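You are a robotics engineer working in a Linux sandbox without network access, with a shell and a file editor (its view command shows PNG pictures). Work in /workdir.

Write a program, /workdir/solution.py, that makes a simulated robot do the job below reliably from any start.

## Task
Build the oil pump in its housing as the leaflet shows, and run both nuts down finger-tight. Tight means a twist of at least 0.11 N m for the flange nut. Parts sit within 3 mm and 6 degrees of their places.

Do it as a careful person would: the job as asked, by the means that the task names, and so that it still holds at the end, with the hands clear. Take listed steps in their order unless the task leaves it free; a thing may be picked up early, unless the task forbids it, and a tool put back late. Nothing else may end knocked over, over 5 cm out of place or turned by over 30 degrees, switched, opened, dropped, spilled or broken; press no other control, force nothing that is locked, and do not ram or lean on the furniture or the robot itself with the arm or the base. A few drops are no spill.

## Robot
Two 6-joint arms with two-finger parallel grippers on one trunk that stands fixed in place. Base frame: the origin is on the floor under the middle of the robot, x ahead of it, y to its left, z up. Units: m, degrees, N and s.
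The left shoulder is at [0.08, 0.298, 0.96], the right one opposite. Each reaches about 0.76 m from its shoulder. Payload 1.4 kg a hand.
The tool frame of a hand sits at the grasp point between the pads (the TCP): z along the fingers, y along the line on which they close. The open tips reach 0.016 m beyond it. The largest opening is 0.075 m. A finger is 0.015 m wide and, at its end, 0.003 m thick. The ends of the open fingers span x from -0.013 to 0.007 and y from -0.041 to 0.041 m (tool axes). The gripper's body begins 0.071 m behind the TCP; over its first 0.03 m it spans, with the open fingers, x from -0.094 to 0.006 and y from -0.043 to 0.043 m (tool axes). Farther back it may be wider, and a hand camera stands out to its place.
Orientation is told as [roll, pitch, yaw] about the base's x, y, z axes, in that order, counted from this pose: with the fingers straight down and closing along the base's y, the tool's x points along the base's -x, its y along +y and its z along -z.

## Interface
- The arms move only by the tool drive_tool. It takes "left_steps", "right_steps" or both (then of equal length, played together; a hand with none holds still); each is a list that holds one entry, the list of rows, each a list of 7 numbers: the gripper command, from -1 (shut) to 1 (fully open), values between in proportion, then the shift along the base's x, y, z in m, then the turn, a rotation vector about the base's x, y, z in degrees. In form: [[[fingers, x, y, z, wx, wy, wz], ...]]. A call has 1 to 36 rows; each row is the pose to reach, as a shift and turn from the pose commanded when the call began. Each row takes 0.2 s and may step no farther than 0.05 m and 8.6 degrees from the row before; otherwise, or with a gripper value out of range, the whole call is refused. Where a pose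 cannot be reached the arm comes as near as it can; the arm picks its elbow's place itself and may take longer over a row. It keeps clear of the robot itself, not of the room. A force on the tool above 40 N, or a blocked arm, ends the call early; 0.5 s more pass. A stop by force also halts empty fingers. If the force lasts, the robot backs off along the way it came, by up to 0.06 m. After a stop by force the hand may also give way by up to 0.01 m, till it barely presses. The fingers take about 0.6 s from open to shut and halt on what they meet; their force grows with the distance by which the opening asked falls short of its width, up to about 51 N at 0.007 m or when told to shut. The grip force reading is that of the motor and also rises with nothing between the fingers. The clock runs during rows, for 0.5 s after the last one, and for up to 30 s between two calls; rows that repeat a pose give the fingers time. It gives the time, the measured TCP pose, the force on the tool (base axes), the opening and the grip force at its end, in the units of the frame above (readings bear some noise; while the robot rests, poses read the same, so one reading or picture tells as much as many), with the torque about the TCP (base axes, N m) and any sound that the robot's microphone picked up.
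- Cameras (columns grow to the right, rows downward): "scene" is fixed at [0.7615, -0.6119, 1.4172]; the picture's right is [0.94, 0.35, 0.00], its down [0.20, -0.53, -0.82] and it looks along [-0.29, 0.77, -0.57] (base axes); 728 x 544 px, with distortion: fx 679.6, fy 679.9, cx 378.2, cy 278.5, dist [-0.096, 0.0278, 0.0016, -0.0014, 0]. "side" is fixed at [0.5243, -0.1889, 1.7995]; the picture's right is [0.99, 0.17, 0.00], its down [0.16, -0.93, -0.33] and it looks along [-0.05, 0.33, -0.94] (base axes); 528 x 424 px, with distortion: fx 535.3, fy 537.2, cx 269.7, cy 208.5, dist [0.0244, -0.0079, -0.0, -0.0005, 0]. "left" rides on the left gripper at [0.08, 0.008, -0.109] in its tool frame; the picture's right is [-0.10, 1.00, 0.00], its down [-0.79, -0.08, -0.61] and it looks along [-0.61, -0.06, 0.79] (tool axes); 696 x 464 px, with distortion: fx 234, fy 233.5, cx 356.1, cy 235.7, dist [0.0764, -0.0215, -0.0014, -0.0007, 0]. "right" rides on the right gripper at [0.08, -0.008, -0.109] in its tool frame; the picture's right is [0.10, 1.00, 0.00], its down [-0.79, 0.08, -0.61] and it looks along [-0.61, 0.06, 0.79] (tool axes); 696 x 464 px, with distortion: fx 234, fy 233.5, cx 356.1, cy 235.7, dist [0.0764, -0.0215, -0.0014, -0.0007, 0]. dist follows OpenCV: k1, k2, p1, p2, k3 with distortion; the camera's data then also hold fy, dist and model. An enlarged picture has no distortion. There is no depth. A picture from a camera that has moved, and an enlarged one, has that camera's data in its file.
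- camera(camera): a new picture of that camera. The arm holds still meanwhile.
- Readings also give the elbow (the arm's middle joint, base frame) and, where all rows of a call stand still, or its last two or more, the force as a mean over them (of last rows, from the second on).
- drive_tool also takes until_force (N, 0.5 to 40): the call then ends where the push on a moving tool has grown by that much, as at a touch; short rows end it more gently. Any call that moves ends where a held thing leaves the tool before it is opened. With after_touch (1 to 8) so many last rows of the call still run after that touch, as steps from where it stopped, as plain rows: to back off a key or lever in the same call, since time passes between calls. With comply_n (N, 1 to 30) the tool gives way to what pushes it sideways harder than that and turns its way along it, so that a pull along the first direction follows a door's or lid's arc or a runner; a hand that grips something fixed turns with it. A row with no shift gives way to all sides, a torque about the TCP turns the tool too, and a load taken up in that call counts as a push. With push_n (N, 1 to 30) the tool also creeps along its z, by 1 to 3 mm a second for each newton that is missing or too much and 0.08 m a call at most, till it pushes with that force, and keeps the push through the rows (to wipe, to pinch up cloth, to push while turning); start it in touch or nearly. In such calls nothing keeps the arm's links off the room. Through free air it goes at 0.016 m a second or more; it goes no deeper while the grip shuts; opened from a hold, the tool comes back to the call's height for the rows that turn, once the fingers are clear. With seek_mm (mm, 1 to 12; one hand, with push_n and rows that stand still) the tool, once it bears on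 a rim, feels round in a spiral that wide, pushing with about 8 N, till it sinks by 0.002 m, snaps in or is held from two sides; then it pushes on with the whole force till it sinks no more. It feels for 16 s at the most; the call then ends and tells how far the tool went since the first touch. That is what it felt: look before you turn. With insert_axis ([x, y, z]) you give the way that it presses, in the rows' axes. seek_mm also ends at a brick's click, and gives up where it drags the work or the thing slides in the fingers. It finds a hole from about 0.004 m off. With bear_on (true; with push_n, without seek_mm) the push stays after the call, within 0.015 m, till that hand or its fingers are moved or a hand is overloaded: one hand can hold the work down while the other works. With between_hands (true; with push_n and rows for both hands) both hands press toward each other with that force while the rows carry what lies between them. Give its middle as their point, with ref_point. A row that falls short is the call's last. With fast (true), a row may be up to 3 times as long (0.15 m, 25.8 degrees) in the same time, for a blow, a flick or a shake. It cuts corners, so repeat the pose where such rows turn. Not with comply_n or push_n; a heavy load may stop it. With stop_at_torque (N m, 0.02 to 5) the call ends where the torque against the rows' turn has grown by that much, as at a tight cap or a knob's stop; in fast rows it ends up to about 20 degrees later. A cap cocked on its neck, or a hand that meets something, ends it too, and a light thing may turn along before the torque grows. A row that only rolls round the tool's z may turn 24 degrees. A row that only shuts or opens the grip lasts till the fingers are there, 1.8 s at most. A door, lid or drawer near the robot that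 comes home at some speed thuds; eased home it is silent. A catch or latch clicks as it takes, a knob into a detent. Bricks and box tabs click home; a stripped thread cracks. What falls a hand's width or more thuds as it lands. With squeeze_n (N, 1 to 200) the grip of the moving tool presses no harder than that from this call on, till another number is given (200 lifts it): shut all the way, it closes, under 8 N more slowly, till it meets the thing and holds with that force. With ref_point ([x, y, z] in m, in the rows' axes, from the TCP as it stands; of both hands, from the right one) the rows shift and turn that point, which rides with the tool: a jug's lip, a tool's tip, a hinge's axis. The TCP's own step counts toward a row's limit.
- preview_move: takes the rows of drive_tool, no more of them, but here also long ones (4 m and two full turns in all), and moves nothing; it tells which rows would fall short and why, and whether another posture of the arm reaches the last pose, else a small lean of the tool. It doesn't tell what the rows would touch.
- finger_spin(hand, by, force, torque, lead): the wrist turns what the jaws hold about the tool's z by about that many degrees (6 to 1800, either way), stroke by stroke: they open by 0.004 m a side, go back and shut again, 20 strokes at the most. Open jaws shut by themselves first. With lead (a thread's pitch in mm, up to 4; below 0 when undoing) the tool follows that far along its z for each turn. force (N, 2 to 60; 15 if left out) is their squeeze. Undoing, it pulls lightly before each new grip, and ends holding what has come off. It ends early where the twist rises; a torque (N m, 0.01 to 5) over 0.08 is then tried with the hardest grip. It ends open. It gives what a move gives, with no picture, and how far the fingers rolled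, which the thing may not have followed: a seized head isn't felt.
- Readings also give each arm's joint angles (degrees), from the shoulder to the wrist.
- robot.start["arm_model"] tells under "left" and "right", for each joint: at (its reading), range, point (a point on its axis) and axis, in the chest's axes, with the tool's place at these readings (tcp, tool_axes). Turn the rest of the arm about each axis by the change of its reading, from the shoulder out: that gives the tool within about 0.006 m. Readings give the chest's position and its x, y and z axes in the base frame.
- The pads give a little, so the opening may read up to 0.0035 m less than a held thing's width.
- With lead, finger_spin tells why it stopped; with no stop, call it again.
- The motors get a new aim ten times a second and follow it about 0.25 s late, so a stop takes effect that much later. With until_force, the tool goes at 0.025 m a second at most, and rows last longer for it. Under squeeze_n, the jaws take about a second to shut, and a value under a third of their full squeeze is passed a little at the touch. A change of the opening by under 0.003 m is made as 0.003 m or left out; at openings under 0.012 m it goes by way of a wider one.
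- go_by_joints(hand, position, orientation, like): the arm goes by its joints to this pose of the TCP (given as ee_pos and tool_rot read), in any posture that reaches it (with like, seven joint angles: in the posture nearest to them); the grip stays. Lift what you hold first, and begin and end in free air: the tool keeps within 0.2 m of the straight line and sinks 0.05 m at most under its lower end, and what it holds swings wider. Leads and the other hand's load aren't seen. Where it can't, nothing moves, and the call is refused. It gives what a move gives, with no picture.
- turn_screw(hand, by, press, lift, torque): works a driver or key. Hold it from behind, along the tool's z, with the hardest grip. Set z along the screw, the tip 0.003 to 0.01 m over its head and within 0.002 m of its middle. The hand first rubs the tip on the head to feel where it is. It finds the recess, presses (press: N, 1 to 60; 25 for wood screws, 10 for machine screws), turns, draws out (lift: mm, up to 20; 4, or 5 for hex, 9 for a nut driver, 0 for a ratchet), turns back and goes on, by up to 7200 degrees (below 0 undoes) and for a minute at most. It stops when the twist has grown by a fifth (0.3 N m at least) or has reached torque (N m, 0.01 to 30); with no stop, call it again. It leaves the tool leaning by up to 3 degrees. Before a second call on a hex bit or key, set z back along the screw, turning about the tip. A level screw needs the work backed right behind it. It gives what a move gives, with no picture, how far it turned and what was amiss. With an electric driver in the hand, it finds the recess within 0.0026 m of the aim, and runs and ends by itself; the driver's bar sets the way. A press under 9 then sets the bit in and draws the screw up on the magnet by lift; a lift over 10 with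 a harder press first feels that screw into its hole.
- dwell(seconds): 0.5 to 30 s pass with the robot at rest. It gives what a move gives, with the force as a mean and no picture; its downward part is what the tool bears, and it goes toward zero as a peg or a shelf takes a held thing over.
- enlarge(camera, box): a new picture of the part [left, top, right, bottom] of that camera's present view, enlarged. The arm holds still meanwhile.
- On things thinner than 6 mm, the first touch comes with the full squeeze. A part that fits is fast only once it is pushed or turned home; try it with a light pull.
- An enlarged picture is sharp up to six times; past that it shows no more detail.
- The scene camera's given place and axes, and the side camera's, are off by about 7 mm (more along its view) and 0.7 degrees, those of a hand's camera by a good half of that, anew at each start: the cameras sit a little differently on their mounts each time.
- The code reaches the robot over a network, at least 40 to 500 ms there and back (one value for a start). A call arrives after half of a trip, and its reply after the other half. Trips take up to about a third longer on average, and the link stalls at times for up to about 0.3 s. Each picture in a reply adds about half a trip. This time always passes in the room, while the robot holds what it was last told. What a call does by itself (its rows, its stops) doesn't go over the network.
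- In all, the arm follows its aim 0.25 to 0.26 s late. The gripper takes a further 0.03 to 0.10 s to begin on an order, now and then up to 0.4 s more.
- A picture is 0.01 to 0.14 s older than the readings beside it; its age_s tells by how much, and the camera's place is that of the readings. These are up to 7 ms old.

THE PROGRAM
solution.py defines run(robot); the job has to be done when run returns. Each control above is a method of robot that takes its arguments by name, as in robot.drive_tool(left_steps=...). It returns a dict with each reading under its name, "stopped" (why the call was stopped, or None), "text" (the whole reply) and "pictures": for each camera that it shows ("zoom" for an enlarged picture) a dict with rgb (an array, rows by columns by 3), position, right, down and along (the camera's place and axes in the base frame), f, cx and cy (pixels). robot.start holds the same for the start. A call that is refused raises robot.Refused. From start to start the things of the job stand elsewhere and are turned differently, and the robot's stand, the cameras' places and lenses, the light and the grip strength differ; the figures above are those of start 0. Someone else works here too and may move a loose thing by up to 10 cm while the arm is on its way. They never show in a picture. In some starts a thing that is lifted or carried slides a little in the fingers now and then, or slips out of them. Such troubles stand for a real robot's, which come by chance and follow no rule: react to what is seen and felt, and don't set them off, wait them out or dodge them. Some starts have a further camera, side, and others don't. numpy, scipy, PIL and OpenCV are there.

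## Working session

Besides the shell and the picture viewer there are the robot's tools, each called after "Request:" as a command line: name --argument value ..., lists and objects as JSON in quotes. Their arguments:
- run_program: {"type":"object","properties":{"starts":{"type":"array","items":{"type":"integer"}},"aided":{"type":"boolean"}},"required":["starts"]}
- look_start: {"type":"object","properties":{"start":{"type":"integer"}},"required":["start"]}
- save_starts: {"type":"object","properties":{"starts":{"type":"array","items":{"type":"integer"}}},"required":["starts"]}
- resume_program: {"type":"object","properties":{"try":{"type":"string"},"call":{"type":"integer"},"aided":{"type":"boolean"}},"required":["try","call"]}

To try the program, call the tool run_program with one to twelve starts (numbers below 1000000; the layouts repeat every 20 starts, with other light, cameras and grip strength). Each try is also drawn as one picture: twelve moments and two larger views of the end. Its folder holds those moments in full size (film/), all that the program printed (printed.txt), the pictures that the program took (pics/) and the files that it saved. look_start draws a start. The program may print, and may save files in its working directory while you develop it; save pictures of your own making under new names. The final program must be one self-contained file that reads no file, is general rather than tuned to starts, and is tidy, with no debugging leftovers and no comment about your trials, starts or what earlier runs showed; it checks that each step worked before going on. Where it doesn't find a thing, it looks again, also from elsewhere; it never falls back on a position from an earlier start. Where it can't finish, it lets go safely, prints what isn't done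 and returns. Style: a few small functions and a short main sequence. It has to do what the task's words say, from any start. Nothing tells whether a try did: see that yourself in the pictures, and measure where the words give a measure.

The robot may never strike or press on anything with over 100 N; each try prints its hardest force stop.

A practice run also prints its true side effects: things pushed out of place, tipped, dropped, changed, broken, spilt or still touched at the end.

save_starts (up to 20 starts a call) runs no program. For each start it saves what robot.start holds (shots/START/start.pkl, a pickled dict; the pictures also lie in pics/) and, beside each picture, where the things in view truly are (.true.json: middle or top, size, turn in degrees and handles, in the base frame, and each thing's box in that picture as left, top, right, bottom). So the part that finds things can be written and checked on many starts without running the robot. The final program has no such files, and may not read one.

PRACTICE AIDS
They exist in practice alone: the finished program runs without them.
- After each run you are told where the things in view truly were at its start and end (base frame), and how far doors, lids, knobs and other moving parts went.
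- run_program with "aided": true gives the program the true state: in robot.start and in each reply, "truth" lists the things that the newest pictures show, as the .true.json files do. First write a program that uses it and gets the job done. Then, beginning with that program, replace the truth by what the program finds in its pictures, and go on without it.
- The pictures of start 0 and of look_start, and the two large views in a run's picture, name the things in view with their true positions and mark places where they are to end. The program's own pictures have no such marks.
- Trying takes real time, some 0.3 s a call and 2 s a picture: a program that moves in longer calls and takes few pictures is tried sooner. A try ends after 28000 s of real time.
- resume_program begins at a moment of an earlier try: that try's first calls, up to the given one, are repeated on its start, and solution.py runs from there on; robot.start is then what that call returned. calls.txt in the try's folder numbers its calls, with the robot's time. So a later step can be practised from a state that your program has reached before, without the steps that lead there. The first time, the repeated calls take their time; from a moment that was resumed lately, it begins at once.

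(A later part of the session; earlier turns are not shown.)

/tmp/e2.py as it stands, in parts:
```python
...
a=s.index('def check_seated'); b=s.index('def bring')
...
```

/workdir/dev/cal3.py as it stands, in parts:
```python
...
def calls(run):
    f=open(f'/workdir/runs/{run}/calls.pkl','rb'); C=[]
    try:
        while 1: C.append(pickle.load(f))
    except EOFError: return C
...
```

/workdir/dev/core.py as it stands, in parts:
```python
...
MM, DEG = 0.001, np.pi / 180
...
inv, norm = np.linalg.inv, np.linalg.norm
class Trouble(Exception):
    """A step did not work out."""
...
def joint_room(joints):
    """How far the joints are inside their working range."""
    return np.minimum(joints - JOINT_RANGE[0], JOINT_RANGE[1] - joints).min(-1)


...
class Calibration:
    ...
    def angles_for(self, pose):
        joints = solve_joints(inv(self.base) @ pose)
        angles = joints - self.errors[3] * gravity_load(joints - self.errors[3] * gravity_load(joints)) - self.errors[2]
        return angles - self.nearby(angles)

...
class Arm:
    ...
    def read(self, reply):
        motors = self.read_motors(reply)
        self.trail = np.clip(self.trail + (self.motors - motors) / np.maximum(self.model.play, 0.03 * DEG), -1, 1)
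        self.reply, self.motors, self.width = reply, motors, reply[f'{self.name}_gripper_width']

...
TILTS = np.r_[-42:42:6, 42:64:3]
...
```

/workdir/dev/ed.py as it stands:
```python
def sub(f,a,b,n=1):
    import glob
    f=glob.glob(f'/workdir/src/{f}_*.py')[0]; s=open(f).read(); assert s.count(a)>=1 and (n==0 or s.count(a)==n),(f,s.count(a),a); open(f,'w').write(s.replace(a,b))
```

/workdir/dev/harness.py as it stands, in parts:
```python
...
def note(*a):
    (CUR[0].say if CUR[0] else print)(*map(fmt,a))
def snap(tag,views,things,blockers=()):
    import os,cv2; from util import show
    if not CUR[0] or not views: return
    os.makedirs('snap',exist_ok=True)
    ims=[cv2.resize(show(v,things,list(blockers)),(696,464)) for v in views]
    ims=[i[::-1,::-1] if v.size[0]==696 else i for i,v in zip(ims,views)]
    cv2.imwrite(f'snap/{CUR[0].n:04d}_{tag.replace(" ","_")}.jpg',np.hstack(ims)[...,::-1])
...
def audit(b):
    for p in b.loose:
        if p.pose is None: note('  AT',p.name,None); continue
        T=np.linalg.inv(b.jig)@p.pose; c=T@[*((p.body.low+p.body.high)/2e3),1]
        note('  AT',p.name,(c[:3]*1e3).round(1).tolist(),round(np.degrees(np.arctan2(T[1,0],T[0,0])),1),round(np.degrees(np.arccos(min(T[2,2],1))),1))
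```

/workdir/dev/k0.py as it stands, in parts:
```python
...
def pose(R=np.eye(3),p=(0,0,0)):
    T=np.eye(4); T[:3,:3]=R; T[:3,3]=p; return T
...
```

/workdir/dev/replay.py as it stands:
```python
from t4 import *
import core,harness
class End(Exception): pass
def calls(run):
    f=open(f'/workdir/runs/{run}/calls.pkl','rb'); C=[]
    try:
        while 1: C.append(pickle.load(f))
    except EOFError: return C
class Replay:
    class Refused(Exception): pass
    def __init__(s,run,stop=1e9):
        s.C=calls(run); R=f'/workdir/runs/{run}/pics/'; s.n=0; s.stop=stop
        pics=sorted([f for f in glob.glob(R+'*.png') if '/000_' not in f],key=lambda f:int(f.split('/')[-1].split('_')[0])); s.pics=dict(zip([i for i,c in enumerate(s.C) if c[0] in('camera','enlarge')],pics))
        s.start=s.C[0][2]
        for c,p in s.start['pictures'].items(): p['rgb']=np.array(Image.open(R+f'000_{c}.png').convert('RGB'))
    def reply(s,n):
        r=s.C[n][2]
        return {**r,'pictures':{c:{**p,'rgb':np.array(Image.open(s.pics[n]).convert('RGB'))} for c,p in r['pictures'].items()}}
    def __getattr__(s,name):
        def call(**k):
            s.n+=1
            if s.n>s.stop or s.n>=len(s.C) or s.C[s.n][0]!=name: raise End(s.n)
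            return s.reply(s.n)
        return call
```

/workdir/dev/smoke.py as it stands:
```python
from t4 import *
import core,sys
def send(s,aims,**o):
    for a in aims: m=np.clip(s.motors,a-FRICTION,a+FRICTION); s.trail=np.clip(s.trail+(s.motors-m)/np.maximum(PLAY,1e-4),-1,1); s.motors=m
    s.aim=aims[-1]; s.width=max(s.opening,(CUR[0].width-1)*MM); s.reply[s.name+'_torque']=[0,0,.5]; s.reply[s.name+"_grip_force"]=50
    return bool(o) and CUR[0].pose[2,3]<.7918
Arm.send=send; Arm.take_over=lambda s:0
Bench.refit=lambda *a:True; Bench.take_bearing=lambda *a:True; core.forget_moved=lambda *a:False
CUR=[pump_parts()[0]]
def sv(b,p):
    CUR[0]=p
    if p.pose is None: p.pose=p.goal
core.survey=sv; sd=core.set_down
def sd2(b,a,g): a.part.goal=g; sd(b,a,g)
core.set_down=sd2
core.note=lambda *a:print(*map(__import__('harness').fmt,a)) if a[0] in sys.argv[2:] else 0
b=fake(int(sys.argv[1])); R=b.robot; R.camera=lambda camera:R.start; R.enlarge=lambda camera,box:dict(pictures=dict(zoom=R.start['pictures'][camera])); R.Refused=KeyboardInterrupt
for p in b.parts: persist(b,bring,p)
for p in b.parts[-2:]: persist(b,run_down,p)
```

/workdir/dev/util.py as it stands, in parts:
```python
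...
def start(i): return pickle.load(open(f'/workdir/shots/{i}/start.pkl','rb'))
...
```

```bash
cd /workdir/dev; cat /tmp/st.py; cat t4.py; cat harness.py; cat build.py; cat nutstat; ./nutstat 019 | cut -c1-220
```

```text
from t4 import *
import core
core.note=lambda *a:print(*[round(x,1) if isinstance(x,float) else x for x in a[1:6]],end=' | ')
for i in 0,12,11,14,3,16:
    for dx in 0,0.006,0.012:
        b=fake(i); b.jig=shift(dx)@b.jig; print(i,b.jig[:2,3].round(3),end=' ')
        if i==0: c=b.parts[4]; c.pose=shift(dx)@c.pose; plan_move(b,c)
        for p in b.parts: p.pose=seat_pose(b,p); p.seated=True
        for p in b.parts[-2:]: plan_strokes(b,p)
        print()
print(sorted({tuple(jigtrue(i)[:2,3].round(2).tolist()) for i in range(20)}))
from util import *; from core import *
import time
from harness import NAMES
def from_truth(b,tr):
    tr=list(tr)
    for p in b.parts:
        c=sorted([t for t in tr if t['name']==NAMES[p.name]],key=lambda t:t['centre'][1])
        if c:
            t=c[0]; tr=[x for x in tr if x['centre']!=t['centre']]; p.pose=shift(*t['centre'][:2],t['foot_top_z'][0])@turn(Z,t['yaw']*DEG)
            if t.get('tilt',0)>45: p.pose=shift(*t['centre'])@turn(Z,np.pi)@turn(Y,np.pi/2)@turn(Z,np.pi/4)@shift(z=-.034)
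def fake(i):
    class R: pass
    R.start=start(i); b=Bench(R); b.jig=jigtrue(i); b.holder.pose=b.jig@shift(-.15,.04); from_truth(b,truth(i)); return b
if __name__=='__main__':
  import core; core.note=lambda *a:print(f'{a[1][:5]} {a[2]:.1f} {a[3][0]} {a[5]}'+('' if a[6] else f' via {a[7].round(2)}'),end=' | ')
  for i in range(20):
    b=fake(i); t=time.time(); print(i,end=' ')
    for p in b.parts:
        for k in range(4):
            try: _,_,p.pose,done=plan_move(b,p)
            except Trouble: break
            if done: break
        p.pose=seat_pose(b,p); p.seated=True
    print(round(time.time()-t,1))
import pickle,time,numpy as np,sys,traceback
np.set_printoptions(precision=2,suppress=True,linewidth=200)
class Log:
    def __init__(s,robot):
        s.r=robot; s.start=robot.start; s.Refused=robot.Refused; s.f=open('log.txt','w',buffering=1); s.rec=open('calls.pkl','wb'); s.n=0; s.truth=robot.start.get('truth',[]); s.t=0
        pickle.dump(('start',{},s.strip(robot.start)),s.rec); CUR[0]=s
    def strip(s,r): return {**r,'pictures':{c:{k:v for k,v in p.items() if k!='rgb'} for c,p in r.get('pictures',{}).items()}}
    def say(s,*a): print(f'[{s.n} {s.t:.0f}]',*a,file=s.f)
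    def __getattr__(s,name):
        def call(**k):
            s.n+=1
            try: r=getattr(s.r,name)(**k)
            except s.Refused as e:
                s.say('REFUSED',name,e); pickle.dump((name,k,str(e)),s.rec); raise
            s.t=r.get('time',s.t); pickle.dump((name,k,s.strip(r)),s.rec); s.rec.flush()
            if r.get('truth'): s.truth=r['truth']
            odd=[l for l in r['text'].split('\n') if not l.startswith(('time:','left_','right_','chest ','left joints','right joints'))]
            if (r.get('stopped') or odd) and name not in('camera','enlarge'): s.say('TEXT',name,r.get('stopped'),odd)
            return r
        return call
def mmdeg(g): return g/np.r_[[1e-3]*3,[np.pi/180]*3]
CUR=[None]
def fmt(x):
    if isinstance(x,np.ndarray) and x.shape==(6,): return mmdeg(x)
    if isinstance(x,float): return round(float(x),4)
    return x
def note(*a):
    (CUR[0].say if CUR[0] else print)(*map(fmt,a))
def snap(tag,views,things,blockers=()):
    import os,cv2; from util import show
    if not CUR[0] or not views: return
    os.makedirs('snap',exist_ok=True)
    ims=[cv2.resize(show(v,things,list(blockers)),(696,464)) for v in views]
    ims=[i[::-1,::-1] if v.size[0]==696 else i for i,v in zip(ims,views)]
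    cv2.imwrite(f'snap/{CUR[0].n:04d}_{tag.replace(" ","_")}.jpg',np.hstack(ims)[...,::-1])
NAMES={'outer rotor':'outer rotor','inner rotor':'inner rotor','plunger':'relief plunger','spring':'relief spring','cover':'pump cover','first nut':'flange nut','second nut':'flange nut'}
def audit(b):
    for p in b.loose:
        if p.pose is None: note('  AT',p.name,None); continue
        T=np.linalg.inv(b.jig)@p.pose; c=T@[*((p.body.low+p.body.high)/2e3),1]
        note('  AT',p.name,(c[:3]*1e3).round(1).tolist(),round(np.degrees(np.arctan2(T[1,0],T[0,0])),1),round(np.degrees(np.arccos(min(T[2,2],1))),1))
import glob,sys
src=''.join(open(f).read() for f in sorted(glob.glob('/workdir/src/[a-z]_*.py'))).rstrip()+'\n'
dev=src.replace('\nMM, DEG =','import sys; sys.path.insert(0,"/workdir/dev"); from harness import note, snap, audit, Log\nMM, DEG =',1)
open('/workdir/dev/core.py','w').write(dev)
if 'dev' in sys.argv: open('/workdir/solution.py','w').write(dev)
if 'final' in sys.argv: open('/workdir/solution.py','w').write(''.join(l for l in src.splitlines(True) if not l.rstrip().endswith('# DEV')))
#!/bin/bash
for r in /workdir/runs/$1*/log.txt; do awk -v r=$(echo $r | cut -d/ -f4) '/ strokes /{p=p" "$5"/"$6"/"$7"/"$8} / stroke /{h=$4; a=$5; e=$6; w=$7; n++; if($7>0.013)k++} /tighten [0-9]/{t=$4} /DONE tighten/{printf "%s%s h%.2f %d->%d x%d n%d/%d | ", (f++?"":r),p,h,a,e,t,k,n; n=0;k=0;p=""} END{if(f)print ""}' $r; done
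019_start100 0/120/336/30 h51.94 120->104 x12 n0/19 |  0/180/306/24 h51.27 128->124 x6 n0/14 | 
019_start111 1/120/66/36 h51.69 88->83 x6 n0/20 |  0/180/336/24 h51.77 182->179 x4 n0/14 | 
019_start112 1/120/66/54 h51.62 122->96 x16 n0/19 |  0/180/342/18 h51.56 132->130 x4 n0/14 | 
019_start115 1/120/60/30 h51.51 120->107 x10 n0/19 |  0/120/0/36 h51.50 124->119 x6 n0/20 | 
019_start119 0/120/0/30 h51.53 71->69 x4 n0/20 |  0/180/342/24 h51.44 131->129 x4 n0/14 | 
019_start32 1/120/66/54 1/120/66/51 1/120/66/51 1/120/66/51 0/60/30/30 h50.97 16->12 x6 n0/27 |  0/180/342/18 h51.00 183->181 x4 n0/14 | 
```

```bash
cd /workdir/dev; python /tmp/st.py; cat > /tmp/e.py <<'E'
from ed import sub
sub('j', """obstacles, fine=True)
    spans""", """obstacles, fine=True)
    costs += 0.4 * np.maximum(TILTS - 40, 0)  # flat fingers swing wide
    spans""")
E
PYTHONPATH=.:$PYTHONPATH python /tmp/e.py; python build.py; python /tmp/st.py; for r in 014 015 017 018; do ./nutstat $r | cut -c1-200; done
```

```text
014_start14 1/120/60/36 h51.66 120->103 x10 n11/19 |  0/120/0/36 h51.82 119->56 x16 n0/19 | 
014_start22 1/120/60/36 h51.47 121->103 x14 n0/19 |  0/120/0/36 h51.65 121->81 x14 n0/19 | 
014_start5 1/120/60/36 h51.49 119->102 x10 n0/19 |  0/120/0/36 h51.65 120->60 x12 n0/19 | 
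015_start17 1/120/60/30 h51.56 120->104 x10 n0/19 |  0/120/0/36 h51.51 122->112 x10 n0/19 | 
015_start21 1/120/60/30 h51.48 120->107 x8 n0/19 |  0/120/0/36 h51.57 121->95 x14 n0/19 | 
015_start23 1/180/18/24 h51.27 180->128 x10 n0/13 |  1/180/30/24 h51.56 179->133 x10 n0/13 | 
015_start24 1/180/18/24 h51.64 178->129 x10 n0/13 |  1/180/30/24 h51.59 180->134 x10 n0/13 | 
015_start26 1/120/54/30 h51.18 120->100 x8 n0/19 |  1/120/66/36 h51.51 120->104 x16 n0/19 | 
015_start28 1/120/60/36 h51.66 121->99 x14 n0/19 |  0/120/0/30 h51.58 119->100 x8 n0/19 | 
015_start29 1/180/18/24 h51.53 179->125 x8 n0/13 |  1/180/30/24 h51.49 179->142 x10 n0/13 | 
015_start30 1/180/18/24 h51.66 180->120 x10 n0/13 |  1/180/30/24 h51.57 180->135 x8 n0/13 | 
015_start31 1/120/66/36 h51.51 120->88 x14 n0/19 |  0/180/336/24 h51.74 180->120 x12 n0/13 | 
017_start20 0/120/336/36 h51.68 120->103 x16 n0/19 |  0/180/306/24 h51.56 180->155 x10 n0/13 | 
017_start25 1/120/60/36 h51.65 120->100 x12 n0/19 |  0/120/0/36 h51.68 120->63 x8 n0/19 | 
017_start31 1/120/66/36 h51.91 120->72 x16 n0/19 |  0/180/336/24 h51.87 180->120 x12 n0/13 | 
017_start33 1/120/60/30 h51.47 120->102 x10 n0/19 |  0/120/0/36 h51.55 120->96 x16 n0/19 | 
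017_start34 1/120/54/36 h51.42 119->107 x12 n2/19 |  0/120/0/36 h51.78 121->53 x14 n0/19 | 
017_start36 1/180/24/18 h51.71 179->141 x8 n0/13 |  1/120/66/30 h51.28 120->56 x12 n0/19 | 
017_start38 1/120/60/36 h51.41 120->101 x14 n0/19 |  1/120/66/36 h51.36 120->97 x8 n0/19 | 
017_start39 0/120/0/36 h51.49 119->101 x10 n0/19 |  0/180/336/24 0/180/336/24 0/180/336/24 0/180/336/24 0/180/336/24 0/180/336/24 0/180/336/24 h51.42 160->160 x2 n0/19 | 
017_start40 0/120/336/36 h52.30 120->109 x8 n0/19 |  0/180/306/24 h51.93 179->151 x12 n0/13 | 
017_start47 1/120/66/36 h51.62 120->110 x8 n0/19 |  0/180/336/24 h51.84 180->143 x12 n0/13 | 
018_start112 0/120/6/48 h52.26 123->48 x2 n5/18 |  0/120/12/30 h51.34 119->96 x14 n0/19 | 
018_start114 1/120/60/36 h51.42 120->95 x12 n0/19 |  0/120/0/36 h51.52 120->109 x12 n0/19 | 
018_start118 1/120/60/36 h50.47 120->101 x12 n0/19 |  0/120/0/36 h50.04 121->96 x14 n0/19 | 
018_start32 0/120/6/48 h52.31 121->49 x2 n3/17 |  0/120/12/30 h51.42 119->106 x10 n0/19 | Traceback (most recent call last):
  File "/tmp/st.py", line 1, in <module>
    from t4 import *
ModuleNotFoundError: No module named 't4'
Traceback (most recent call last):
  File "/tmp/st.py", line 1, in <module>
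    from t4 import *
ModuleNotFoundError: No module named 't4'
```

```bash
cd /workdir/dev; PYTHONPATH=.:$PYTHONPATH python /tmp/st.py
```

```text
0 [0.54 0.2 ] cover 7.7 left 300 51 | 7.7 0 120 336 30 | 5.6 0 180 306 24 | 
0 [0.54 0.2 ] cover 8.4 left 300 51 | 7.9 0 120 336 30 | 5.7 0 180 306 24 | 
0 [0.55 0.2 ] cover 10.7 left 294 51 | 8.2 0 120 336 30 | 5.7 0 180 306 24 | 
12 [0.52 0.07] 8.5 0 120 0 36 | 6.0 0 180 342 24 | 
12 [0.53 0.07] 12.5 0 60 30 30 | 6.1 0 180 342 24 | 
12 [0.53 0.07] 12.7 0 60 36 30 | 6.2 0 180 342 24 | 
11 [0.52 0.02] 8.3 1 120 66 36 | 6.6 0 180 336 24 | 
11 [0.53 0.02] 8.7 1 120 60 36 | 7.1 0 180 336 18 | 
11 [0.53 0.02] 11.2 1 120 66 45 | 7.3 0 120 6 30 | 
14 [ 0.52 -0.03] 7.5 1 120 60 30 | 7.5 0 120 0 36 | 
14 [ 0.53 -0.03] 7.6 1 120 60 30 | 7.5 0 120 0 36 | 
14 [ 0.53 -0.03] 7.8 1 120 60 30 | 7.6 0 120 0 36 | 
3 [ 0.52 -0.13] 6.3 1 180 18 24 | 6.3 1 180 30 24 | 
3 [ 0.53 -0.13] 6.5 1 180 18 24 | 6.5 1 180 30 24 | 
3 [ 0.53 -0.13] 7.0 1 180 18 18 | 7.0 1 180 30 18 | 
16 [ 0.52 -0.08] 7.2 1 120 54 30 | 7.4 1 120 66 30 | 
16 [ 0.53 -0.08] 7.3 1 120 54 30 | 7.4 1 120 66 36 | 
16 [ 0.53 -0.08] 7.4 1 120 54 30 | 7.5 1 120 66 36 | 
[(0.52, -0.13), (0.52, -0.08), (0.52, -0.03), (0.52, 0.02), (0.52, 0.07), (0.54, 0.2)]
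```

```bash
cd /workdir/dev; cat > /tmp/e.py <<'E'
from ed import sub
sub('i', '''just over a pose."""
''', '''just over a pose."""
    if joint_room(arm.model.angles_for(gate @ inv(arm.hold))) < -5 * DEG:
        raise Trouble(f'the {arm.part.name} has slid too far in the fingers')
''')
E
PYTHONPATH=.:$PYTHONPATH python /tmp/e.py; python build.py final; cp core.py core20.py; python - <<'E'
import ast,re
s=open('/workdir/solution.py').read(); ast.parse(s); print(len(s.splitlines()), [w for w in ('note(','snap(','audit(','Log(','DEV') if w in s]); print([ (i+1,len(l)) for i,l in enumerate(s.splitlines()) if len(l)>120])
E
```

```text
1573 []
[(340, 121), (358, 127), (426, 121), (607, 123), (686, 124), (737, 125), (788, 124), (790, 124), (829, 122), (908, 122), (1144, 125), (1147, 123), (1222, 125), (1315, 123), (1484, 121)]
```

Request:
run_program --starts '[201,203]'

```text
start 201: the program ran to its end; ended at 1706 s after 796 calls; force stops 0; side effects: none; picture: runs/020_start201/film.png
truly, at the start (base frame, m): outer rotor middle [0.411, 0.26, 0.75], turned 93.0 degrees; inner rotor middle [0.464, -0.094, 0.782], turned 129.0 degrees; relief plunger middle [0.526, 0.202, 0.75], turned -106.0 degrees; relief spring middle [0.473, 0.065, 0.751], turned 155.0 degrees; pump cover middle [0.493, -0.204, 0.752], turned -98.0 degrees; flange nut middle [0.654, -0.085, 0.745], turned -40.0 degrees; flange nut middle [0.442, 0.02, 0.745], turned 32.0 degrees; panel cover middle [0.49, -0.47, 0.768], turned -90.0 degrees; fan relay middle [0.63, -0.444, 0.764], turned -90.0 degrees; fan relay middle [0.63, -0.392, 0.764], turned -90.0 degrees; pump relay middle [0.63, -0.496, 0.764], turned -90.0 degrees; horn relay middle [0.63, -0.548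, 0.764], turned -90.0 degrees
truly, at the end (base frame, m): inner rotor middle [0.52, -0.034, 0.79], turned 88.0 degrees; pump cover middle [0.52, -0.03, 0.796], turned -90.0 degrees; flange nut middle [0.537, -0.077, 0.796], turned -72.0 degrees; flange nut middle [0.503, 0.017, 0.796], turned -34.0 degrees; panel cover middle [0.49, -0.47, 0.768], turned -90.0 degrees; pump relay middle [0.63, -0.496, 0.764], turned -90.0 degrees; fan relay middle [0.63, -0.444, 0.764], turned -90.0 degrees; horn relay middle [0.63, -0.548, 0.764], turned -90.0 degrees; fan relay middle [0.63, -0.392, 0.764], turned -90.0 degrees
The pump is built and both nuts are tight.

start 203: the program ran to its end; ended at 1367 s after 655 calls; force stops 0; side effects: none; picture: runs/020_start203/film.png
truly, at the start (base frame, m): outer rotor middle [0.394, 0.102, 0.75], turned 150.0 degrees; inner rotor middle [0.526, -0.206, 0.782], turned -60.0 degrees; relief plunger middle [0.461, 0.132, 0.75], turned -176.0 degrees; relief spring middle [0.642, -0.037, 0.751], turned 147.0 degrees; pump cover middle [0.479, -0.378, 0.752], turned -74.0 degrees; flange nut middle [0.351, -0.12, 0.745], turned -15.0 degrees; flange nut middle [0.51, -0.009, 0.745], turned 114.0 degrees
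truly, at the end (base frame, m): inner rotor middle [0.52, -0.134, 0.79], turned -90.0 degrees; pump cover middle [0.519, -0.13, 0.796], turned -90.0 degrees; flange nut middle [0.537, -0.177, 0.796], turned -39.0 degrees; flange nut middle [0.503, -0.083, 0.796], turned 102.0 degrees; panel cover middle [0.49, -0.57, 0.768], turned -90.0 degrees; fan relay middle [0.63, -0.492, 0.764], turned -90.0 degrees; fan relay middle [0.63, -0.544, 0.764], turned -90.0 degrees; pump relay middle [0.63, -0.596, 0.764], turned -90.0 degrees; horn relay middle [0.63, -0.648, 0.764], turned -90.0 degrees
The pump is built and both nuts are tight.
```

```bash
cd /workdir; ls shots | tr '\n' ' '; for d in shots/*; do [ -z "$(ls $d/pics | grep side)" ] && echo "no side: $d"; done; for d in runs/*; do [ -f $d/log.txt ] && ! grep -q "bearing side" $d/log.txt && echo $d; done | tr '\n' ' '; df -h /workdir | tail -1
```

```text
0 1 10 11 12 13 14 15 16 17 18 19 2 20 21 22 23 24 25 26 27 28 29 3 30 31 32 33 34 35 36 37 38 39 4 5 6 7 8 9 runs/006_start9 runs/009_start11 runs/009_start17 runs/010_start16 runs/010_start17 runs/010_start5 runs/010_start7 runs/010_start9 runs/011_start16 runs/011_start7 runs/011_start9 runs/012_start16 runs/012_start27 runs/012_start7 runs/012_start9 runs/016_start31 /dev/vda        252G  9.8G   72G  13% /
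```

View /workdir/runs/020_start201/film.png

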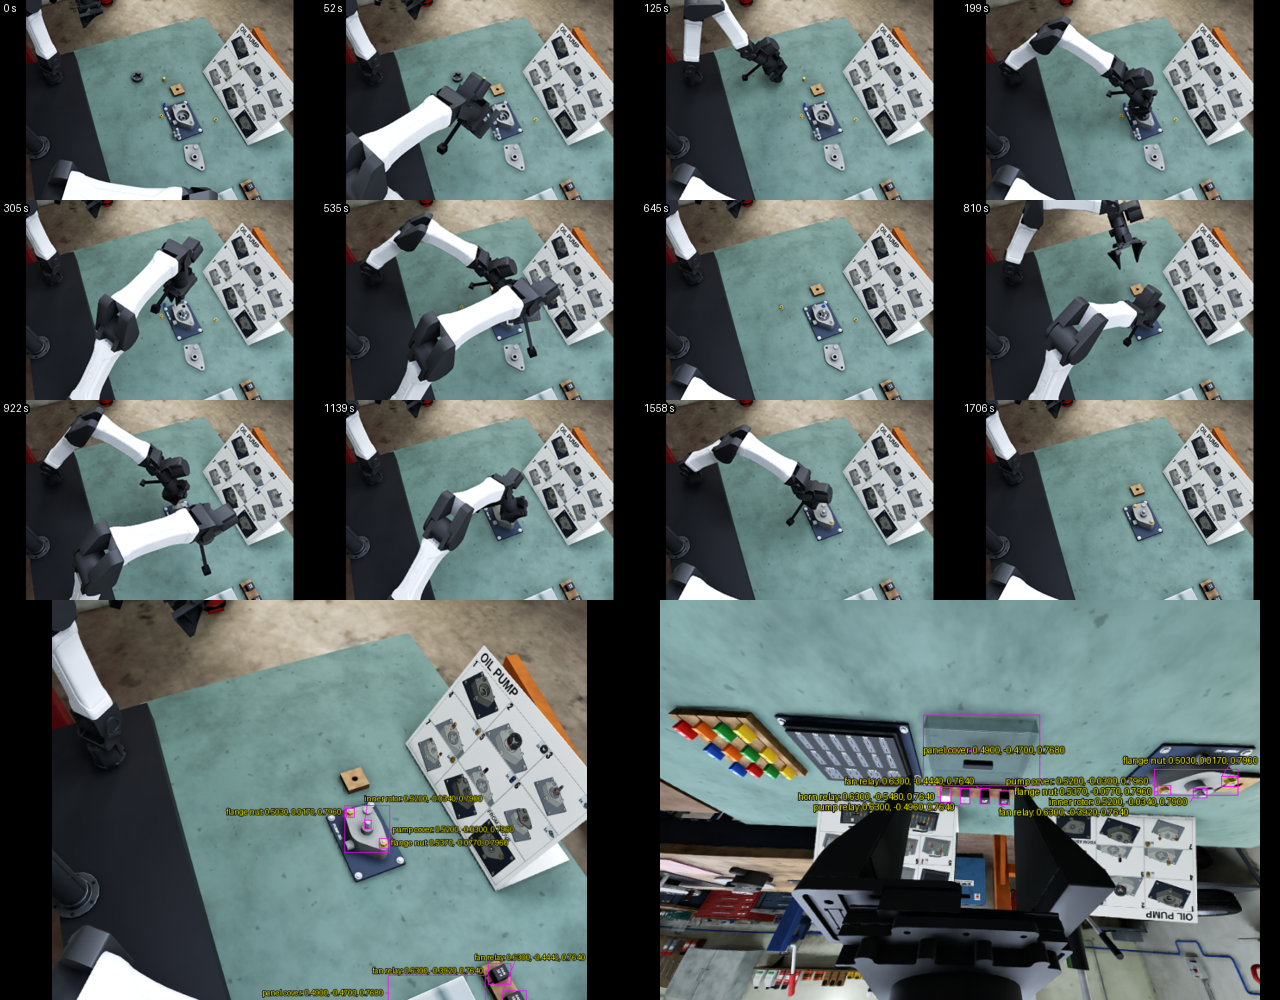

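```bash
cd /workdir/runs; for r in 01[3-9]*/log.txt; do awk -v r=$(dirname $r) '/\] plan /{p=$4" "$5} / shut /{t=$2} /TROUBLE/{ $1=""; print r, "("p", shut "t")", substr($0,1,110)}' $r; done | awk '{k=$1; n[k]++; if(n[k]<=3)print}'
```

```text
014_start14 (outer rotor, shut )  105] TROUBLE something has been moved
014_start14 (outer rotor, shut )  128] TROUBLE something has been moved
014_start14 (first nut, shut 730])  839] TROUBLE something has been moved
014_start17 (inner rotor, shut 148])  207] TROUBLE the inner rotor cannot be gripped where it is
014_start17 (inner rotor, shut 148])  207] TROUBLE the inner rotor cannot be gripped where it is
014_start17 (inner rotor, shut 148])  207] TROUBLE the inner rotor cannot be gripped where it is
014_start20 (, shut )  168] TROUBLE the outer rotor is not to be seen
014_start20 (, shut )  236] TROUBLE the outer rotor is not to be seen
014_start20 (, shut )  314] TROUBLE the outer rotor is not to be seen
014_start22 (second nut, shut 719])  835] TROUBLE the fingers do not get round the second nut
014_start28 (inner rotor, shut 134])  196] TROUBLE the inner rotor cannot be gripped where it is
014_start28 (inner rotor, shut 134])  196] TROUBLE the inner rotor cannot be gripped where it is
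014_start28 (inner rotor, shut 134])  196] TROUBLE the inner rotor cannot be gripped where it is
014_start5 (plunger 2.324, shut 226])  312] TROUBLE something has been moved
015_start17 (outer rotor, shut )  132] TROUBLE something has been moved
015_start20 (outer rotor, shut 144])  146] TROUBLE stopped in row 7 (left hand): the held thing left the tool; the commanded pose is now the measur
015_start20 (outer rotor, shut 198])  204] TROUBLE stopped in row 15 (left hand): the held thing left the tool; the commanded pose is now the measu
015_start20 (second nut, shut 770])  874] TROUBLE the second nut is not where it was
015_start26 (spring 1.9221, shut 356])  436] TROUBLE something has been moved
015_start28 (inner rotor, shut 128])  204] TROUBLE the inner rotor is not where it was
015_start29 (outer rotor, shut 143])  148] TROUBLE stopped in row 6 (right hand): the held thing left the tool; the commanded pose is now the measu
015_start29 (outer rotor, shut 185])  190] TROUBLE stopped in row 7 (right hand): the held thing left the tool; the commanded pose is now the measu
015_start31 (first nut, shut 527])  678] TROUBLE the fingers do not get round the first nut
015_start31 (first nut, shut 527])  730] TROUBLE the fingers do not get round the first nut
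015_start31 (first nut, shut 527])  783] TROUBLE the fingers do not get round the first nut
017_start20 (outer rotor, shut 132])  137] TROUBLE stopped in row 9 (left hand): the held thing left the tool; the commanded pose is now the measur
017_start20 (outer rotor, shut 175])  180] TROUBLE stopped in row 8 (left hand): the held thing left the tool; the commanded pose is now the measur
017_start20 (second nut, shut 745])  815] TROUBLE the second nut is not where it was
017_start25 (outer rotor, shut )  125] TROUBLE something has been moved
017_start31 (outer rotor, shut 141])  146] TROUBLE stopped in row 9 (left hand): the held thing left the tool; the commanded pose is now the measur
017_start31 (cover 2.4568, shut 459])  585] TROUBLE the fingers do not get round the cover
017_start32 (second nut, shut 1240])  1828] TROUBLE the grip missed the first nut
017_start32 (second nut, shut 1240])  1942] TROUBLE the left arm is held up
017_start32 (second nut, shut 1240])  1951] TROUBLE the left arm is held up
017_start35 (outer rotor, shut 143])  145] TROUBLE stopped in row 7 (left hand): the held thing left the tool; the commanded pose is now the measur
017_start35 (outer rotor, shut 143])  239] TROUBLE the outer rotor is not to be seen
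017_start35 (outer rotor, shut 143])  315] TROUBLE the outer rotor is not to be seen
017_start40 (outer rotor, shut )  115] TROUBLE something has been moved
017_start40 (second nut, shut 656])  723] TROUBLE the second nut is not where it was
017_start40 (second nut, shut 656])  748] TROUBLE the second nut is not where it was
017_start47 (spring 1.9557, shut 311])  406] TROUBLE something has been moved
018_start100 (cover inf, shut 356])  427] TROUBLE the cover cannot be gripped where it is
018_start100 (cover inf, shut 356])  427] TROUBLE the cover cannot be gripped where it is
018_start100 (cover inf, shut 356])  427] TROUBLE the cover cannot be gripped where it is
018_start112 (first nut, shut 609])  794] TROUBLE something has been moved
018_start114 (inner rotor, shut 352])  357] TROUBLE stopped in row 5 (right hand): the held thing left the tool; the commanded pose is now the measu
018_start32 (plunger 1.9546, shut 223])  313] TROUBLE something has been moved
018_start35 (plunger 20.328, shut 527])  661] TROUBLE the plunger does not get between the fingers
018_start35 (plunger 20.328, shut 527])  732] TROUBLE the plunger is not to be seen
018_start35 (plunger 20.328, shut 527])  788] TROUBLE the plunger is not to be seen
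019_start111 (outer rotor, shut )  115] TROUBLE something has been moved
019_start115 (cover 6.2982, shut 516])  541] TROUBLE the right arm is held up
019_start32 (second nut, shut 700])  852] TROUBLE something has been moved
019_start32 (second nut, shut 888])  1053] TROUBLE the grip missed the first nut
019_start32 (second nut, shut 888])  1103] TROUBLE the grip missed the first nut
```

```bash
cd /workdir/dev; cat > /tmp/slip.py <<'E'
import pickle,glob,numpy as np
for f in sorted(glob.glob('/workdir/runs/0*/calls.pkl')):
    F=open(f,'rb'); calls=[]
    while True:
        try: calls.append(pickle.load(F))
        except Exception: break
    grip={}
    for n,(name,k,r) in enumerate(calls):
        if not isinstance(r,dict) or name!='drive_tool': continue
        for h in 'left','right':
            if h+'_steps' in k:
                g=k[h+'_steps'][0][0][0]
                if g>-1: grip.pop(h,None)
                elif h not in grip: grip[h]=(r['time'],np.array(r[h+'_ee_pos']),r[h+'_gripper_width'])
                if r['stopped'] and 'left the tool' in r['stopped'] and h in grip:
                    print(f.split('/')[3],n,h,'dt %.1f'%(r['time']-grip[h][0]),'w',grip[h][2],'moved',((np.array(r[h+'_ee_pos'])-grip[h][1])*1e3).round(), r['stopped'][:18], [l for l in r['text'].split('\n') if 'sound' in l or 'thud' in l or 'heard' in l])
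E
python /tmp/slip.py
```

```text
010_start17 81 right dt 5.6 w 0.0113 moved [ 4. 14. 70.] stopped in row 10  []
010_start5 43 right dt 4.9 w 0.0512 moved [-4. -0. 66.] stopped in row 7 ( []
015_start20 80 left dt 2.2 w 0.0512 moved [-1. -0. 15.] stopped in row 7 ( []
015_start20 114 left dt 6.4 w 0.0512 moved [ -11. -133.   73.] stopped in row 15  []
015_start29 76 right dt 4.7 w 0.0511 moved [-2. -3. 58.] stopped in row 6 ( []
015_start29 98 right dt 4.9 w 0.0511 moved [-2. -2. 61.] stopped in row 7 ( []
017_start20 73 left dt 5.3 w 0.0512 moved [-4. -3. 67.] stopped in row 9 ( []
017_start20 99 left dt 4.9 w 0.0508 moved [-3.  1. 69.] stopped in row 8 ( []
017_start31 73 left dt 5.6 w 0.0511 moved [-3.  1. 82.] stopped in row 9 ( []
017_start35 85 left dt 1.8 w 0.0508 moved [-1.  0. 14.] stopped in row 7 ( []
018_start114 183 right dt 4.7 w 0.0112 moved [-5. -4. 50.] stopped in row 5 ( []
```

```bash
cd /workdir/dev; cat >> harness.py <<'E'

import json,os
class Clumsy:
    """Recovery practice: hides the side camera and opens the fingers during a carry."""
    def __init__(s,robot,mode):
        s.r=robot; s.Refused=robot.Refused; s.mode=mode
        s.rng=np.random.default_rng(int(abs(sum(robot.start['left_ee_pos']))*1e4)+mode.get('seed',0))
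        s.start=dict(robot.start); s.left=dict(mode.get('drops',{}))
        if s.rng.random()<mode.get('noside',0):
            s.start['pictures']={k:v for k,v in robot.start['pictures'].items() if k!='side'}; print('(practice: side camera hidden)')
    def __getattr__(s,name): return getattr(s.r,name)
    def drive_tool(s,**k):
        key=[x for x in k if x.endswith('_steps')][0]; rows=k[key][0]; part=PLAN[0]
        if rows[0][0]==-1 and max(r[3] for r in rows)>0.02 and s.left.get(part,0)>0 and len(rows)>8 and s.rng.random()<s.mode.get('p',1):
            s.left[part]-=1; n=int(s.rng.integers(2,8)); rows=[list(r) for r in rows[:n+2]]
            for r in rows[n-1:]: r[0]=0.8 if part=='outer rotor' else 0.1 if part=='cover' else -0.35
            s.r.drive_tool(**{key:[rows]}); r=s.r.drive_tool(**{key:[[[-1,0,0,0,0,0,0]]*2]})
            print('(practice: fingers opened on the',part+')')
            return {**r,'stopped':'let go for practice'}
        return s.r.drive_tool(**k)
PLAN=[None]
MODE=json.load(open('/workdir/dev/mode.json')) if os.path.exists('/workdir/dev/mode.json') else {}
_note,_Log=note,Log
def note(*a):
    if a[0]=='plan': PLAN[0]=a[1]
    _note(*a)
def Log(robot): return _Log(Clumsy(robot,MODE) if MODE else robot)
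def trim(steps): return steps[:MODE.get('steps',99)]
E
sed -i 's/import note, snap, audit, Log/import note, snap, audit, Log, trim/' build.py
cat > /tmp/e.py <<'E'
from ed import sub
sub('k', '''    while steps and''', '''    steps = trim(steps)  # DEV
    while steps and''')
E
PYTHONPATH=.:$PYTHONPATH python /tmp/e.py
echo '{"noside":0.5,"drops":{"outer rotor":2,"inner rotor":2},"steps":5,"p":0.9}' > mode.json; python build.py dev; cp core.py core21.py; grep -n "Log" smoke.py replay.py | head
```

```text
(no output)
```

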